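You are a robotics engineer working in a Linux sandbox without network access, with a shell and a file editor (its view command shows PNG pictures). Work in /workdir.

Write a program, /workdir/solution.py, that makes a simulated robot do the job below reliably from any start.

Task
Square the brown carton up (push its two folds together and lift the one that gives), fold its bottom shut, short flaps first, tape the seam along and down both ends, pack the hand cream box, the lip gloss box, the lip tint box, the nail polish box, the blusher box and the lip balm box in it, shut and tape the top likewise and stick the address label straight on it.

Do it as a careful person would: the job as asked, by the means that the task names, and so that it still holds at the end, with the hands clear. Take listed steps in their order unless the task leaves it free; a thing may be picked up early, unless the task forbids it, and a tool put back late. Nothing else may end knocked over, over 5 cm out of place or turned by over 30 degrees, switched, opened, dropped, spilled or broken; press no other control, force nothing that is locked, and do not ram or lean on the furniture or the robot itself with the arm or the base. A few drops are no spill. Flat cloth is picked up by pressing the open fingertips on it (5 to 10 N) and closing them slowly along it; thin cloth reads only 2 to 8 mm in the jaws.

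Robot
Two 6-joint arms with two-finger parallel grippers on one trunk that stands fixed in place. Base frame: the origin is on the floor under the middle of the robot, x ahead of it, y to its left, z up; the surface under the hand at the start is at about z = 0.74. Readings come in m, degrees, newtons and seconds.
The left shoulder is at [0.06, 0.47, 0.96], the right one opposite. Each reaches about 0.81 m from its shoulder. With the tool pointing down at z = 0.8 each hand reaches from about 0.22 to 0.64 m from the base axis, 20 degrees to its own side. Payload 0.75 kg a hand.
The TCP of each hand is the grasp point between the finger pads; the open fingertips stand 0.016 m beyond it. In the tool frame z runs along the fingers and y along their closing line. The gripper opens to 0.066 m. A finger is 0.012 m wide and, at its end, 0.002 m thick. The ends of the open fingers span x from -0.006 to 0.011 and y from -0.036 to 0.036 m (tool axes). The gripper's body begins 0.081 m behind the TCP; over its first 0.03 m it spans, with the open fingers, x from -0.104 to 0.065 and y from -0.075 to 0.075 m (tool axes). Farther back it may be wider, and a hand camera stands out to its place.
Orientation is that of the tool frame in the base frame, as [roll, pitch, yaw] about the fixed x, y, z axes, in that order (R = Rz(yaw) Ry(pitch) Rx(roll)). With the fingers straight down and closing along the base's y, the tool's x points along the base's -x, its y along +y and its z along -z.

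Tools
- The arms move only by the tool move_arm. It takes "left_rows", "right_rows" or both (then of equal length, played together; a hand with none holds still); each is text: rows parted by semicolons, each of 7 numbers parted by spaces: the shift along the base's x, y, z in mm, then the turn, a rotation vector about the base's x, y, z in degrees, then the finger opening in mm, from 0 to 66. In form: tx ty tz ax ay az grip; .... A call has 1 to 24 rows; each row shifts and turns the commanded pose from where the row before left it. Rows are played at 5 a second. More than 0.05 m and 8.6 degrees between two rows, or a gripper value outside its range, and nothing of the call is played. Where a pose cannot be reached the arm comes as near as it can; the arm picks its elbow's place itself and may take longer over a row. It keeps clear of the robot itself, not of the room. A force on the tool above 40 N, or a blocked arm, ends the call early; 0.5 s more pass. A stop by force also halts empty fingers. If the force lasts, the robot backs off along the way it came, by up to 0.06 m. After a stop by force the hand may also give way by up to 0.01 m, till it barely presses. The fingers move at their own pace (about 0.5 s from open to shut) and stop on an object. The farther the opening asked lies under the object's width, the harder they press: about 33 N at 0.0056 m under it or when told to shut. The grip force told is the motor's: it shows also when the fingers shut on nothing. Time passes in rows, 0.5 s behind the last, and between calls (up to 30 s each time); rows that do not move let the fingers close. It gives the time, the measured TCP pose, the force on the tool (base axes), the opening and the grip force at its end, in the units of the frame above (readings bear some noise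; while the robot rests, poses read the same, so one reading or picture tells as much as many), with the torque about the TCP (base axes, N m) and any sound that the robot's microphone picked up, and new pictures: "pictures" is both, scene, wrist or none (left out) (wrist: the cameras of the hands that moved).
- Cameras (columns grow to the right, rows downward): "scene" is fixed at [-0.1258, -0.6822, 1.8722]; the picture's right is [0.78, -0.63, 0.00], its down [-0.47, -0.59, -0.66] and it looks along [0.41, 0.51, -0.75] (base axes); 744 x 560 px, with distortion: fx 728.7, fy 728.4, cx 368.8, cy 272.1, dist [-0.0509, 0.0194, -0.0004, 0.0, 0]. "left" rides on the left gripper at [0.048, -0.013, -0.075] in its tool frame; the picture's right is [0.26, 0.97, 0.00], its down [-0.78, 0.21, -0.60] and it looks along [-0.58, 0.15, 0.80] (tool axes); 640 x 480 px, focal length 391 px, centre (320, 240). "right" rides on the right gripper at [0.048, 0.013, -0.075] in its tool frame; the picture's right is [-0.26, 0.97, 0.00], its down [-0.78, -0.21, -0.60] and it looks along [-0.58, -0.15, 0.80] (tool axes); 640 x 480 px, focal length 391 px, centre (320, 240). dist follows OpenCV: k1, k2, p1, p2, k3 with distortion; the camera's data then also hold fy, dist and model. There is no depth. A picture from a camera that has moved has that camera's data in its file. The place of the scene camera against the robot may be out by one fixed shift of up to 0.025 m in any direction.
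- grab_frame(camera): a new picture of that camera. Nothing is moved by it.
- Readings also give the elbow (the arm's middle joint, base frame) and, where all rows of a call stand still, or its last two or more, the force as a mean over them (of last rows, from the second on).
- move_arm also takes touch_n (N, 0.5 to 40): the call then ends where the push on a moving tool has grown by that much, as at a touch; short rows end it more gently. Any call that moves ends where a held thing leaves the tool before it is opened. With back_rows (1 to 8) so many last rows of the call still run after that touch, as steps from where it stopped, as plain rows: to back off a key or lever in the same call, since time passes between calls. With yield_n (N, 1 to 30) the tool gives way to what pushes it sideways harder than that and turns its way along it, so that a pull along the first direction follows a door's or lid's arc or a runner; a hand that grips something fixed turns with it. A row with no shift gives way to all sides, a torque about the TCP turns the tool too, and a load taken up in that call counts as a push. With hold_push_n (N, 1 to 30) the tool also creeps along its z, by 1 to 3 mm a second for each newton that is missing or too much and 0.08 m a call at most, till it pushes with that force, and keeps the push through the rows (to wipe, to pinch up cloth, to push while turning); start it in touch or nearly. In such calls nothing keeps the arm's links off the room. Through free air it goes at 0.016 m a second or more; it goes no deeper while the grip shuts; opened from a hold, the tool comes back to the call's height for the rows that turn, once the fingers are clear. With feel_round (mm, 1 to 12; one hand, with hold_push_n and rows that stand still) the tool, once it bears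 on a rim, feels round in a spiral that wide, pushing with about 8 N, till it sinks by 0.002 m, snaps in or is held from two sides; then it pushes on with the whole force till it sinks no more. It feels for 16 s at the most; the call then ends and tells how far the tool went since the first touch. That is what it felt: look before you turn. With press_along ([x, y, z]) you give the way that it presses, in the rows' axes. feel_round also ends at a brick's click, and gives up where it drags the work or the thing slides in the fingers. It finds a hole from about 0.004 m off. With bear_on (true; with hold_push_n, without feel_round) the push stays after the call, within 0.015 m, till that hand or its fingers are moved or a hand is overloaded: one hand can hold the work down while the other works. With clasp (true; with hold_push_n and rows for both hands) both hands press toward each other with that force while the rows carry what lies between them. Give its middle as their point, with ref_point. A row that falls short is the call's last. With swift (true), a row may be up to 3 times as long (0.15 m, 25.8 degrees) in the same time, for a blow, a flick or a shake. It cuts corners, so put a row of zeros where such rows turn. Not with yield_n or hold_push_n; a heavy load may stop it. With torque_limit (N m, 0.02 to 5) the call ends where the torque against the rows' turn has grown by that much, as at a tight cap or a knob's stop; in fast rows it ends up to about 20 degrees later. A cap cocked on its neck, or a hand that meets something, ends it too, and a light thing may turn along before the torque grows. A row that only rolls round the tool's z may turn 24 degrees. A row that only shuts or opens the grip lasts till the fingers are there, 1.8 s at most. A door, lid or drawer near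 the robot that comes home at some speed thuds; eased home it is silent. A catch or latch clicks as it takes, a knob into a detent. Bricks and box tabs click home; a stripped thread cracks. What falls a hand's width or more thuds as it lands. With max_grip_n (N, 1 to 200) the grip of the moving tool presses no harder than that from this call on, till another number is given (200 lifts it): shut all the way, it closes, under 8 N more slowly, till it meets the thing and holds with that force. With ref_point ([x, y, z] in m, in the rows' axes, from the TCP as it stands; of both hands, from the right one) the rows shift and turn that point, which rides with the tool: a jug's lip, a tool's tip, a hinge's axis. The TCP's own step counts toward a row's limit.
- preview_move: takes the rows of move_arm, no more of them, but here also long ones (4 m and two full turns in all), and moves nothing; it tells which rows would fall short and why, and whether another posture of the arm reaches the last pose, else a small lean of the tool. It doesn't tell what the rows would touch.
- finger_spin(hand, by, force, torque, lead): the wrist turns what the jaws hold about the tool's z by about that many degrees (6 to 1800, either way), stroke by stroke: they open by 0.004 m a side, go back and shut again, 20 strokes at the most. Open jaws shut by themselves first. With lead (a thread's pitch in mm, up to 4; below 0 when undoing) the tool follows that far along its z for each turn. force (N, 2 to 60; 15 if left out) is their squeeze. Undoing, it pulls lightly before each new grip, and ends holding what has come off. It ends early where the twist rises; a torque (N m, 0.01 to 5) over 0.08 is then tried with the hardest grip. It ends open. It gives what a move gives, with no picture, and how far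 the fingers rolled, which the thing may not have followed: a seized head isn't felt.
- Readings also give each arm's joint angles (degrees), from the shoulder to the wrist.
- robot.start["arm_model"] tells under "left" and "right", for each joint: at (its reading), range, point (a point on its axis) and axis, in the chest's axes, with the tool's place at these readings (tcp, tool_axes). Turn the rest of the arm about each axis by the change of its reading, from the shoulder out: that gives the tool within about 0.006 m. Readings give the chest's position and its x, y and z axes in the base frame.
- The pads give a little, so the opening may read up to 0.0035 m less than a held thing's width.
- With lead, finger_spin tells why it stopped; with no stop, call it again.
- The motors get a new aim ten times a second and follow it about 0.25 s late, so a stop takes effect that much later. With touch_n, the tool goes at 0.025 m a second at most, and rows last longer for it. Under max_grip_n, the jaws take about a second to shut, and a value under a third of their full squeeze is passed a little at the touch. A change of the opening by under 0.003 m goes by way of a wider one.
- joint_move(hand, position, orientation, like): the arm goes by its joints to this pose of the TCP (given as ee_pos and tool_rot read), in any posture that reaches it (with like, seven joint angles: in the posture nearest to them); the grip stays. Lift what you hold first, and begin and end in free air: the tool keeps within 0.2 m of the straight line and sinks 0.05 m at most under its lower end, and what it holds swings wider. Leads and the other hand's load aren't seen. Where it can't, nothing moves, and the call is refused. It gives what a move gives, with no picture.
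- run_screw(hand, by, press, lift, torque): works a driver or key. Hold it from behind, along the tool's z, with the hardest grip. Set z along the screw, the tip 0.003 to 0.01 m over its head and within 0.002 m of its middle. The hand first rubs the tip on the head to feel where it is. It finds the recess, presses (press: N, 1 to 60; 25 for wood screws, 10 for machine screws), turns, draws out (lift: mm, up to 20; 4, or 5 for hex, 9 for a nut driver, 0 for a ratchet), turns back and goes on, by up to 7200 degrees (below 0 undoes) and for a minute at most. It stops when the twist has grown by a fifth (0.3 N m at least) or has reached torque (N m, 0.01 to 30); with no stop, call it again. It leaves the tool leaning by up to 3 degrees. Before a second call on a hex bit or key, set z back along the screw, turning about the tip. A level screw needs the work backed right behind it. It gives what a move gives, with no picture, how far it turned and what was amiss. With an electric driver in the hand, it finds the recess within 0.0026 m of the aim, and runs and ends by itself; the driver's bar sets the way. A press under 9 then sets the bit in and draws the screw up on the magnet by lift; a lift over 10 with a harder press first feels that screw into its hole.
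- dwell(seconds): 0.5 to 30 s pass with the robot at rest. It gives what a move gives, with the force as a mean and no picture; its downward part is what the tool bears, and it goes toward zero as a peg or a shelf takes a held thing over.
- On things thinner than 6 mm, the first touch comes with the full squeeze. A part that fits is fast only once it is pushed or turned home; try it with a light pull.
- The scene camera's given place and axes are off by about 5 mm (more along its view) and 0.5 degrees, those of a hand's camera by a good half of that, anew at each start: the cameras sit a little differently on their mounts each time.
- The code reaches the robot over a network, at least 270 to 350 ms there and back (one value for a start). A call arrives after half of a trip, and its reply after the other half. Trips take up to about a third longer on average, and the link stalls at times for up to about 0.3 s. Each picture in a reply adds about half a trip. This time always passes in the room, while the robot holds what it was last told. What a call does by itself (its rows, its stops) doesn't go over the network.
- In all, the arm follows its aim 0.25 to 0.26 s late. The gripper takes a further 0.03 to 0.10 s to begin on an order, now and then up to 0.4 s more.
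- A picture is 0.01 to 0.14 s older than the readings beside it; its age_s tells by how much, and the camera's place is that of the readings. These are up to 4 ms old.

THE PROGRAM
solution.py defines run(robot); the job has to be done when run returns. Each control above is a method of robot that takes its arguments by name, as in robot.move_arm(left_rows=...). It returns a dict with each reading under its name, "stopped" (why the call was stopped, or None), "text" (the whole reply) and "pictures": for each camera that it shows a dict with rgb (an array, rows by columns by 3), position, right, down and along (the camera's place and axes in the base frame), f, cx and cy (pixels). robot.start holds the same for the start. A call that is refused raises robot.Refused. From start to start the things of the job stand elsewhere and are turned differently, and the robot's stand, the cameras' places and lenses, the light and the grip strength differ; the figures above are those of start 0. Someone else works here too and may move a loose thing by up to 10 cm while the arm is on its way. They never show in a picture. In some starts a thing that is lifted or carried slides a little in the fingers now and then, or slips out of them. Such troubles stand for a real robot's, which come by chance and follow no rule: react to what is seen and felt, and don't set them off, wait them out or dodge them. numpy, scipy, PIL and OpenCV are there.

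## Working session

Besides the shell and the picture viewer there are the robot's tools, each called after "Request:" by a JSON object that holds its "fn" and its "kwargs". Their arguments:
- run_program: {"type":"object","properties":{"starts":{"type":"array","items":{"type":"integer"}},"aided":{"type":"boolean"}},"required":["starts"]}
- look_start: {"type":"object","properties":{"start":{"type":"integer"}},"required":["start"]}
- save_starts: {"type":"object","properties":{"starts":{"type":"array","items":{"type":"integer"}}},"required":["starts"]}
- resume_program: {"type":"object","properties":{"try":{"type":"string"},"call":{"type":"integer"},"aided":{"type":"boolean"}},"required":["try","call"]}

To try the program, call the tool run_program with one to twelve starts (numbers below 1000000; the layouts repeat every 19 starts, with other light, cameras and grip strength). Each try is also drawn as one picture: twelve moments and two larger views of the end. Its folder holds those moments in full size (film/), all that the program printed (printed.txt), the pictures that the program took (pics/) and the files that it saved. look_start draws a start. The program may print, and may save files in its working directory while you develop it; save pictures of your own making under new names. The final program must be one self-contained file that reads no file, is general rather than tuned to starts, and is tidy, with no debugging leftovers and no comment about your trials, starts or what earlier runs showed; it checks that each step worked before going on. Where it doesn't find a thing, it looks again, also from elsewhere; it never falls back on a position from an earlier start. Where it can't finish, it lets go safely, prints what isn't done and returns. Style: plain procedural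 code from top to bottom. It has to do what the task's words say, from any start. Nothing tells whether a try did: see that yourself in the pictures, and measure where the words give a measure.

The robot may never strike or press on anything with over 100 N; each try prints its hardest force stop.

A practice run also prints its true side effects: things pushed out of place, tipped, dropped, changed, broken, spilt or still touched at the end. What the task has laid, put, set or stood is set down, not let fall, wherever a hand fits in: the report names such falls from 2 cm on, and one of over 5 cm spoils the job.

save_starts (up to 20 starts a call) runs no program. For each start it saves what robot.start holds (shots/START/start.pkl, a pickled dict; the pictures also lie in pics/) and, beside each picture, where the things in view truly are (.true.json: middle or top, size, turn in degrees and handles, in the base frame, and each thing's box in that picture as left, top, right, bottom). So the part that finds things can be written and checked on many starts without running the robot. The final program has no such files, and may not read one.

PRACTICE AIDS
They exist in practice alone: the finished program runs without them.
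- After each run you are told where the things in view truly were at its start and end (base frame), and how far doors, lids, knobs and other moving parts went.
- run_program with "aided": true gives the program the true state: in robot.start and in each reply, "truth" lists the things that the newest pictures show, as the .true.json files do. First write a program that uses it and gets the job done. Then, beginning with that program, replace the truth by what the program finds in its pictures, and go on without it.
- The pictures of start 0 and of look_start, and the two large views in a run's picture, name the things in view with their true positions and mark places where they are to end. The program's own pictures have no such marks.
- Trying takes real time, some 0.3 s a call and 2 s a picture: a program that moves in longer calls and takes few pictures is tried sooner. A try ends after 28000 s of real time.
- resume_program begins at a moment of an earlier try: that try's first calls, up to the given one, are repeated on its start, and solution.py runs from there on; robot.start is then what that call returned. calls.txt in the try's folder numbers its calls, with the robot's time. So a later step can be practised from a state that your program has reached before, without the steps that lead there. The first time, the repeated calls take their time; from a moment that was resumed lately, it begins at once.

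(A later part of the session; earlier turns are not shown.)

```bash
cd /workdir/dev; ls -la; wc -l *.py | tail -60; cat x37.py
```

```text
total 1004
drwxr-xr-x 2 agent agent   4096 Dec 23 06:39 .
drwxr-xr-x 7 agent agent   4096 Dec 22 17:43 ..
-rw-r--r-- 1 agent agent  11442 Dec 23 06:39 a_base.py
-rw-r--r-- 1 agent agent  64274 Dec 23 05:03 all_things.json
-rw-r--r-- 1 agent agent  16027 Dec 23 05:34 b_vision.py
-rw-r--r-- 1 agent agent   8375 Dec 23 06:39 c_plan.py
-rw-r--r-- 1 agent agent 518067 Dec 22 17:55 cal1.pkl
-rw-r--r-- 1 agent agent   3074 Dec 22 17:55 cal1.py
-rw-r--r-- 1 agent agent   1703 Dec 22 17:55 cal2.py
-rw-r--r-- 1 agent agent    591 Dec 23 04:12 crop.py
-rw-r--r-- 1 agent agent   1063 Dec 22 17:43 e1.py
-rw-r--r-- 1 agent agent   1178 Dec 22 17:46 e2.py
-rw-r--r-- 1 agent agent   1249 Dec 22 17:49 e3.py
-rw-r--r-- 1 agent agent   3132 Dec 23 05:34 e_survey.py
-rw-r--r-- 1 agent agent   1029 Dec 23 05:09 f_see.py
-rw-r--r-- 1 agent agent   1373 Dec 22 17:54 fit1.py
-rw-r--r-- 1 agent agent    459 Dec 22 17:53 fit1b.py
-rw-r--r-- 1 agent agent    559 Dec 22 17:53 fit1c.py
-rw-r--r-- 1 agent agent   1205 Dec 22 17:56 fit2.py
-rw-r--r-- 1 agent agent  10872 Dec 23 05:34 g_handle.py
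-rw-r--r-- 1 agent agent  10106 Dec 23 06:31 h_square.py
-rw-r--r-- 1 agent agent   9256 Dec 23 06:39 i_tape.py
-rw-r--r-- 1 agent agent   2732 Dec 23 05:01 j_pack.py
-rw-r--r-- 1 agent agent    756 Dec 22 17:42 kin0.py
-rwxr-xr-x 1 agent agent    245 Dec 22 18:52 last.sh
-rw-r--r-- 1 agent agent   1047 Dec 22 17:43 lib0.py
-rw-r--r-- 1 agent agent   5840 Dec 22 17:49 lib1.py
-rwxr-xr-x 1 agent agent    145 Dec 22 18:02 mk.sh
-rw-r--r-- 1 agent agent   3748 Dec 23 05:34 mock.py
-rw-r--r-- 1 agent agent    985 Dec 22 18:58 mont.py
-rwxr-xr-x 1 agent agent    277 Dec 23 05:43 o.sh
-rw-r--r-- 1 agent agent   1491 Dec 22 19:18 off.py
-rw-r--r-- 1 agent agent  11214 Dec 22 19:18 old_a_base.txt
-rw-r--r-- 1 agent agent   7257 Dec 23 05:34 old_h_square.txt
-rw-r--r-- 1 agent agent    604 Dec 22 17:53 ov1.py
-rw-r--r-- 1 agent agent    265 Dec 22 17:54 ov2.py
-rw-r--r-- 1 agent agent    639 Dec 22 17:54 ov3.py
-rwxr-xr-x 1 agent agent    212 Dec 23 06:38 p.sh
-rw-r--r-- 1 agent agent    675 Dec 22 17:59 t1.py
-rw-r--r-- 1 agent agent    656 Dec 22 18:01 t2.py
-rw-r--r-- 1 agent agent   1628 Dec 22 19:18 things11.json
-rw-r--r-- 1 agent agent    974 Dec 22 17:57 tips.py
-rw-r--r-- 1 agent agent    233 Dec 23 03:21 tq.py
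-rw-r--r-- 1 agent agent   3187 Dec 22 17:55 vis.py
-rw-r--r-- 1 agent agent   1545 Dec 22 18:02 x1.py
-rw-r--r-- 1 agent agent   1065 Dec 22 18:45 x10.py
-rw-r--r-- 1 agent agent    998 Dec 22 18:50 x11.py
-rw-r--r-- 1 agent agent   1605 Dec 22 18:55 x12.py
-rw-r--r-- 1 agent agent   1255 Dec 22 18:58 x13.py
-rw-r--r-- 1 agent agent    910 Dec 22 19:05 x14.py
-rw-r--r-- 1 agent agent    275 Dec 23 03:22 x15.py
-rw-r--r-- 1 agent agent    664 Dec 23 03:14 x16.py
-rw-r--r-- 1 agent agent    248 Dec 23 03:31 x17.py
-rw-r--r-- 1 agent agent   1050 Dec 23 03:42 x18.py
-rw-r--r-- 1 agent agent    186 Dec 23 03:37 x19.py
-rw-r--r-- 1 agent agent   1620 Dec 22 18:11 x2.py
-rw-r--r-- 1 agent agent    724 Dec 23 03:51 x20.py
-rw-r--r-- 1 agent agent    737 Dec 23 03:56 x21.py
-rw-r--r-- 1 agent agent   1186 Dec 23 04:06 x22.py
-rw-r--r-- 1 agent agent    794 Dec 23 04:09 x23.py
-rw-r--r-- 1 agent agent    763 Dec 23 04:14 x24.py
-rw-r--r-- 1 agent agent   1439 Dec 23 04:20 x25.py
-rw-r--r-- 1 agent agent   2213 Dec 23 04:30 x26.py
-rw-r--r-- 1 agent agent    741 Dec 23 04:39 x27.py
-rw-r--r-- 1 agent agent    187 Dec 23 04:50 x28.py
-rw-r--r-- 1 agent agent    510 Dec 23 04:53 x29.py
-rw-r--r-- 1 agent agent   1419 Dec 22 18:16 x3.py
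-rw-r--r-- 1 agent agent    682 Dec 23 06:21 x30.py
-rw-r--r-- 1 agent agent   2491 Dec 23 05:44 x31.py
-rw-r--r-- 1 agent agent   2634 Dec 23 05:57 x32.py
-rw-r--r-- 1 agent agent   2565 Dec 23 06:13 x33.py
-rw-r--r-- 1 agent agent    429 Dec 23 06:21 x34.py
-rw-r--r-- 1 agent agent    343 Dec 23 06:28 x35.py
-rw-r--r-- 1 agent agent   1195 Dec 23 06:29 x36.py
-rw-r--r-- 1 agent agent    557 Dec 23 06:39 x37.py
-rw-r--r-- 1 agent agent   1395 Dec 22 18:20 x4.py
-rw-r--r-- 1 agent agent    967 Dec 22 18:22 x5.py
-rw-r--r-- 1 agent agent    846 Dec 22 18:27 x6.py
-rw-r--r-- 1 agent agent   1892 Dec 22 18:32 x7.py
-rw-r--r-- 1 agent agent   1356 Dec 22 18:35 x8.py
-rw-r--r-- 1 agent agent   1253 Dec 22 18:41 x9.py
-rw-r--r-- 1 agent agent   9981 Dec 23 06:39 y_dev.py
-rw-r--r-- 1 agent agent    602 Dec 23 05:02 z1.py
-rw-r--r-- 1 agent agent    812 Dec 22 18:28 z_g1.py
-rw-r--r-- 1 agent agent   1469 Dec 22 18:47 z_g2.py
-rw-r--r-- 1 agent agent   1644 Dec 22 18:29 z_k.py
-rw-r--r-- 1 agent agent   1048 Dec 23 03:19 z_sag.py
-rw-r--r-- 1 agent agent   1538 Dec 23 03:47 z_t1.py
-rw-r--r-- 1 agent agent    722 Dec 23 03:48 z_t2.py
    19 kin0.py
    16 lib0.py
   112 lib1.py
    58 mock.py
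    18 mont.py
    27 off.py
     9 ov1.py
     5 ov2.py
    10 ov3.py
    10 t1.py
    11 t2.py
    14 tips.py
     5 tq.py
    64 vis.py
    24 x1.py
    19 x10.py
    16 x11.py
    27 x12.py
    24 x13.py
    18 x14.py
     8 x15.py
    12 x16.py
     9 x17.py
    21 x18.py
     6 x19.py
    23 x2.py
    16 x20.py
    14 x21.py
    20 x22.py
    16 x23.py
    12 x24.py
    28 x25.py
    33 x26.py
    10 x27.py
     4 x28.py
     7 x29.py
    23 x3.py
    16 x30.py
    36 x31.py
    37 x32.py
    38 x33.py
     9 x34.py
     9 x35.py
    22 x36.py
    13 x37.py
    24 x4.py
    18 x5.py
    18 x6.py
    35 x7.py
    26 x8.py
    17 x9.py
   171 y_dev.py
    11 z1.py
    16 z_g1.py
    20 z_g2.py
    28 z_k.py
    17 z_sag.py
    26 z_t1.py
    14 z_t2.py
  3180 total
RESUME=('052_start6','short')
def views():
    both_views(S['box']['at'],0.25); sync_box()
def ends():
    top,seam,far=lid(S['box'])
    look('right',top-seam*0.25+0.12*EZ-0.1*far,top-seam*0.1-0.04*EZ); park('right')
    look('left',top+seam*0.22+0.10*EZ+0.08*far,top+seam*0.1-0.04*EZ); sync_box()
def main():
    S['edge']=vec(0.25,0,0),EX
    t=time.process_time(); place=taping_place(); say('cpu',time.process_time()-t)
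    shove(*place,0.004); views(); ckpt('shoved')
    fold_long_flaps(); views(); ckpt('long')
    tape_seam(); ends(); ckpt('taped')
```

```bash
cd /workdir/dev; cat i_tape.py
```

```text
# ---------------------------------------------------------------- the tape gun

# In the gun's axes: x from the handle to the roller, z from the side plate to the roll.
ROLLER, ROLL, HANDLE = vec(0.1415, -0.0505, 0), vec(0.037, 0.0085, 0), vec(-0.040, -0.017, 0)
ROLLER_RADIUS, GUN_WEIGHT = 0.012, 4.5
GUN_BALLS = np.array([[*ROLLER[:2], 0.012, 0.02], [*ROLLER[:2], -0.012, 0.02], [*ROLL, 0.06], [0.105, -0.03, 0, 0.03],
                      [-0.14, -0.017, 0, 0.022], [-0.1, -0.017, 0, 0.022]])


def gun_blocks(at, axes):
    """Boxes round the handle, the roll and the head of the gun as it lies."""
    parts = (((-0.088, -0.017, 0), (0.065, 0.016, 0.016)), (ROLL, (0.054, 0.054, 0.03)), ((0.115, -0.03, 0), (0.04, 0.035, 0.03)))
    return joined([block(at + axes @ centre, bearing(axes[:, 0]), half) for centre, half in parts])


def gun_hold(pitch):
    """The tool's pose in the gun's axes, when the gun has swung down between the fingertips by an angle."""
    R = tool(vec(np.sin(pitch), 0, -np.cos(pitch)), x=EX)
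    return tip_pose(HANDLE - 0.012 * EZ, R, (0.003, 0, TIP - 0.003))


def hold_gun(hold):
    S["hold"] = hold
    S["held"]["right"] = np.column_stack([(GUN_BALLS[:, :3] - hold[0]) @ hold[1], GUN_BALLS[:, 3]])


def gun_way(at, axes):
    """The right hand's way from the gun's handle up to where the gun hangs beside the carton."""
    hold, up = gun_hold(rad(8)), vec(0.38, -0.26, 1.06)
    grasp = at + axes @ hold[0], axes @ hold[1]
    return ([grasp, shifted(grasp, 0.06 * EZ + 0.01 * axes[:, 0]), shifted(grasp, 0.15 * EZ + 0.04 * axes[:, 0]),
             (up, grasp[1])] + [(up, tool(-EZ, x=heading(rad(a)))) for a in (-60, -140)])


def take_gun():
    """Lift the gun by its handle; its head swings down until the handle rests on the gripper."""
    way = gun_way(*S["gun"])
    enter({"right": [shifted(way[0], 0.09 * EZ)]}, {"right": 0.05})
    move({"right": way[:1]}, 0.06, rest=1)
    set_grip("right", 0)
    del S["things"]["gun"]
    S["push"]["right"] = GUN_WEIGHT * EZ
    move({"right": way[1:3]}, 0.06)
    hold_gun(gun_hold(rad(50)))
    move({"right": way[3:]}, 0.12)


def put_gun_back():
    """Set the gun's head down first, and lower the handle until it lies on its side."""
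    way = gun_way(*S["gun"])
    move({"right": way[:1:-1]}, 0.12, rest=1)
    trim("right")
    move({"right": way[1:2]}, 0.05); truth_hold(); sh('right')
    relax()
    move({"right": way[:1]}, 0.04, rest=1); truth_hold(); sh('right')
    set_grip("right", 0.05)
    S["held"]["right"], S["things"]["gun"] = np.zeros((0, 4)), gun_blocks(*S["gun"])
    move({"right": [shifted(way[0], 0.09 * EZ)]}, 0.08)


def gun_pose(roller, seam, lean, hold=None):
    """The tool's pose for a place of the roller, with the handle leaning along the way it is drawn."""
    hold = hold or S["hold"]
    x, y = -EZ * np.cos(lean) - seam * np.sin(lean), EZ * np.sin(lean) - seam * np.cos(lean)
    axes = np.column_stack([x, y, np.cross(x, y)])
    return roller + axes @ (hold[0] - ROLLER), axes @ hold[1]


def lid(box):
    """The middle of the shut flaps' upper face, the direction of the seam, and the one across it to the far side."""
    seam = long_axis(box)
    return box["at"] + EZ * (DEEP + BOARD) / 2, seam, np.cross(seam, EZ)


def straddle(box, along, lean):
    """The left hand's way down on both long flaps, one finger on each."""
    top, seam, _ = lid(box)
    R = tool(-EZ * np.cos(lean) - seam * np.sin(lean), x=seam)
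    return [tip_pose(top + seam * along + EZ * up, R, (0.008, 0, TIP)) for up in (0.075, 0.03, 0.0)]


def beside_seam(box):
    """The left hand's way down on the far flap alone, leaning away from the gun's way."""
    top, seam, far = lid(box)
    R = tool(-EZ * np.cos(rad(50)) - unit(far + 0.1 * seam) * np.sin(rad(50)), x=0.3 * seam - far)
    point = top + 0.06 * far + 0.02 * seam
    return [tip_pose(point + by, R, (-0.002, 0, TIP)) for by in (0.035 * EZ + 0.05 * seam + 0.02 * far, 0.02 * EZ, 0)]


def roll(along, up, lean, forward=0.0, down=0.0, speed=0.03, **options):
    """Take the roller to a place by the seam, pushing as told. Returns how far it is off, along and up."""
    top, seam, _ = lid(S["box"])
    S["push"]["right"] = forward * seam + (GUN_WEIGHT - down) * EZ
    if not move({"right": [gun_pose(top + seam * along + EZ * up, seam, rad(lean))]}, speed, **options):
        raise Unfinished("the tape gun was held up")
    (p, R), (p0, R0) = where("right"), aim("right")
    arm = (ROLLER - S["hold"][0]) @ S["hold"][1]
    miss = p + R @ arm - p0 - R0 @ arm
    say('roll %.3f %.3f %d'%(along,up,lean),'#%d'%N[0],'miss',(1000*vec(miss@seam,miss@np.cross(seam,EZ),miss[2])).round(1),'w',width('right')); truth_hold()
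    return miss @ seam, miss[2]


END = OUTER[0] + ROLLER_RADIUS
# The roller's way: along the seam, height above the lid, lean of the gun.
TAPE_WAY = ((-END - 0.035, -0.02, 0), (-END - 0.02, -0.05, -3), (-END, 0.024, 0), (-0.03, 0.012, 10), (0.04, 0.012, 25), (0.09, 0.012, 50),
            (0.112, 0.012, 56), (END, -0.04, 50), (END + 0.005, -0.072, 48), (END, -0.072, 26), (0.15, -0.06, 26), (0.15, 0.04, 25))


def placed(box, place, seam):
    return dict(box, at=vec(*place[:2], box["at"][2]), R=rot_z(wrap(seam - bearing(long_axis(box)))) @ box["R"])


def taping_room(box):
    """How much room the carton has on the table, and the hands have for taping it."""
    top, seam, far = lid(box)
    ground = np.vstack([rim(top, bearing(seam), OUTER[[0, 2]]), rim(top, bearing(seam), (END + 0.018, 0.03))])
    room = min(room_for(ground), (top + OUTER[0] * seam - S["edge"][0]) @ S["edge"][1] + 0.02)
    if room < -0.01:
        return room - 1
    way = [gun_pose(top + seam * along + EZ * up, seam, rad(lean), gun_hold(rad(50))) for along, up, lean in TAPE_WAY]
    return min(room, merit({"right": way}, leave_out=("carton", "gun"), step=0.2),
               *(merit({"left": path}, leave_out=("carton",)) for path in (straddle(box, 0.075, rad(35)), beside_seam(box))))


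def taping_place():
    """The place and the heading of the seam at which the gun can be drawn over the carton best."""
    box = dict(S["box"], shear=np.pi / 2)
    places = [(vec(x, y, TABLE), rad(seam)) for x in np.arange(0.34, 0.425, 0.015)
              for y in np.arange(-0.09, 0.08, 0.012) for seam in (135, 142, 150, 158, 166)]
    best = max(places, key=lambda p: min(taping_room(placed(box, *p)), 0.015) - 0.005 * abs(p[1] - rad(148)) - 0.02 * norm(p[0][:2] - (0.38, 0)))
    say('taping place', best[0], deg(best[1]), taping_room(placed(box, *best)))
    return best


def press_to_wall(along, up, lean, side):
    """Press the roller on an end wall; the gun twists in the fingers, and the aim follows it."""
    for force in (3, 8, 8):
        along = side * max(side * (along + roll(along, up, lean, -side * force, rest=2)[0]), END - 0.028)
    return along


def tape_seam():
    """Hold the long flaps shut, and draw the tape up one end wall, along the seam and down the other."""
    box = S["box"]
    top, seam, far = lid(box)
    park("left")
    take_gun()
    way = straddle(box, 0.075, rad(35))
    move({"right": [gun_pose(top - seam * 0.16 - far * 0.12 + 0.02 * EZ, seam, 0.1), gun_pose(top - seam * 0.15 - 0.02 * EZ, seam, 0)]}, 0.12, rest=1)
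    trim("right")
    enter({"left": way}, {"left": 0.066}, pictures="wrist"); pics('scene'); truth_hold(True); truth_box(); ckpt('ready%d'%(box['R'][2,1]>0))
    for pose, force in zip(way[1:], (5, 14)):
        S["push"]["left"] = -force * EZ
        move({"left": [pose]}, 0.06); st()
    box["flaps"][list(upper_flaps(box)[1])] = np.pi / 2; pics('left')
    S["heard"] = ""
    sag = -roll(-END - 0.02, -0.05, -3, rest=1)[1]
    along = press_to_wall(-END, -0.05 + sag, -3, -1)
    for up in (-0.025, -0.003):
        roll(along, up + sag, -3, 8)
    along = -END + roll(-END, sag, -3, 2, rest=1)[0]
    roll(along, 0.024 + sag, 0)
    roll(along + END - 0.08, 0.024 + sag, 0); pics('left')
    up = ROLLER_RADIUS + roll(along + END - 0.08, ROLLER_RADIUS, 0, 0, 10, rest=1)[1]
    roll(-0.03, up, 10, 0, 10); truth_box()
    S["push"]["left"], way = np.zeros(3), beside_seam(box)
    move({"left": [shifted(aim("left"), 0.03 * EZ + 0.02 * seam)]}, 0.08, pictures="wrist")
    move({"left": way[:2]}, 0.08, grip={"left": 0})
    S["push"]["left"] = -16 * EZ
    move({"left": way[2:]}, 0.04, rest=2); st()
    for along, _, lean in TAPE_WAY[4:7]:
        roll(along, up, lean, 0, 10)
    roll(END, -0.002, 56, 0, 2)
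    along = press_to_wall(END, -0.002, 56, 1)
    roll(along, -0.02, 54, -8)
    sag = -roll(along, -0.034, 50, -8)[1]; truth_box()
    roll(END + 0.005, -0.036, 50)
    for _, up, lean in (TAPE_WAY[8], (0, -0.072, 40), (0, -0.072, 33), TAPE_WAY[9]):
        if "snap" not in S["heard"]:
            roll(END + 0.004, up + min(sag, 0.008), lean)
    say('heard',S['heard']); truth_box()
    roll(0.15, -0.06, lean, speed=0.06)
    roll(0.15, 0.04, 25, speed=0.08)
    S["push"]["left"] = np.zeros(3)
    move({"left": [shifted(aim("left"), 0.06 * EZ - 0.04 * aim("left")[1][:, 2])]})
    park("left")
    move({"right": [gun_pose(top + seam * 0.12 - far * 0.03 + EZ * 0.05, seam, rad(15)), gun_pose(top - seam * 0.05 - far * 0.12 + EZ * 0.05, seam, 0.1)]}, 0.12)
    put_gun_back()
```

Request:
{"fn": "resume_program", "kwargs": {"try": "052_start6", "call": 86, "aided": true}}

```text
start 6: the program ran to its end; ended at 460 s after 77 calls; force stops 0; side effects: none; picture: runs/053_start6/film.png
truly, at the start (base frame, m): brown carton middle [0.393, 0.153, 0.742], turned -88.0 degrees; hand cream box middle [0.533, 0.43, 0.762], turned -89.0 degrees; brown carton inside top [0.351, 0.152, 0.813], turned -88.0 degrees; lip gloss box middle [0.531, 0.505, 0.758], turned -89.0 degrees; lip tint box middle [0.394, 0.352, 0.759], turned -89.0 degrees; nail polish box middle [0.534, 0.355, 0.762], turned -89.0 degrees; blusher box middle [0.393, 0.427, 0.757], turned -89.0 degrees; lip balm box middle [0.391, 0.502, 0.758], turned -89.0 degrees; address label middle [0.393, -0.34, 0.82], turned -80.0 degrees; brown carton back bottom flap middle [0.314, 0.01, 0.751], turned to 0.0 degrees (shut 90.0, open 0.0); brown carton back wall middle [0.398, 0.013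, 0.751], turned to 178.0 degrees (shut 90.0, open 0.0); brown carton front bottom flap middle [0.309, 0.15, 0.742], turned to 0.0 degrees (shut 90.0, open 0.0); brown carton left bottom flap middle [0.312, 0.181, 0.748], turned to 0.0 degrees (shut 90.0, open 0.0); brown carton left wall middle [0.392, 0.183, 0.748], turned to 2.0 degrees (shut 90.0, open 0.0); brown carton back top flap middle [0.481, 0.016, 0.751], turned to 0.0 degrees (shut 90.0, open 0.0); white goods tray middle [0.463, 0.429, 0.746], turned -89.0 degrees
truly, at the end (base frame, m): brown carton middle [0.321, -0.051, 0.859], turned -27.0 degrees; hand cream box middle [0.533, 0.43, 0.762], turned -89.0 degrees; brown carton inside top [0.353, 0.013, 0.901], turned -27.0 degrees; lip gloss box middle [0.531, 0.505, 0.758], turned -89.0 degrees; lip tint box middle [0.394, 0.352, 0.759], turned -89.0 degrees; nail polish box middle [0.534, 0.355, 0.762], turned -89.0 degrees; blusher box middle [0.393, 0.427, 0.757], turned -89.0 degrees; lip balm box middle [0.391, 0.502, 0.758], turned -89.0 degrees; address label middle [0.393, -0.34, 0.82], turned -80.0 degrees; brown carton left bottom flap middle [0.295, 0.043, 0.903], turned to 90.0 degrees (shut 90.0, open 0.0); brown carton left wall middle [0.263, 0.059, 0.859], turned to 89.4 degrees (shut 90.0, open 0.0); brown carton back bottom flap middle [0.371, 0.045, 0.907], turned to 90.3 degrees (shut 90.0, open 0.0); brown carton front bottom flap middle [0.337, -0.019, 0.907], turned to 90.2 degrees (shut 90.0, open 0.0); brown carton left top flap middle [0.263, 0.06, 0.779], turned to -1.2 degrees (shut 90.0, open 0.0); brown carton back wall middle [0.387, 0.076, 0.859], turned to 90.6 degrees (shut 90.0, open 0.0); brown carton back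 top flap middle [0.387, 0.076, 0.775], turned to 0.7 degrees (shut 90.0, open 0.0)
truly, parts that move: brown carton back bottom flap turns from 90 (shut) to 0 (open) degrees: 0 at the start, -16.5 to 90.4 on the way, 90.3 at the end; brown carton back wall turns from 90 (shut) to 0 (open) degrees: 178 at the start, 45 to 178 on the way, 90.6 at the end; brown carton front bottom flap turns from 90 (shut) to 0 (open) degrees: 0 at the start, -0.9 to 90.3 on the way, 90.2 at the end; brown carton left bottom flap turns from 90 (shut) to 0 (open) degrees: 0 at the start, -0.8 to 146.7 on the way, 90 at the end; brown carton left wall turns from 90 (shut) to 0 (open) degrees: 2 at the start, 2 to 135 on the way, 89.4 at the end; brown carton back top flap turns from 90 (shut) to 0 (open) degrees: 0 at the start, -0.5 to 2.1 on the way, 0.7 at the end; brown carton left top flap turns from 90 (shut) to 0 (open) degrees: 0.4 at the start, -1.4 to 0.4 on the way, -1.2 at the end; brown carton front top flap turns from 90 (shut) to 0 (open) degrees: -0 at the start, -2 to 2.8 on the way, 0.9 at the end
```

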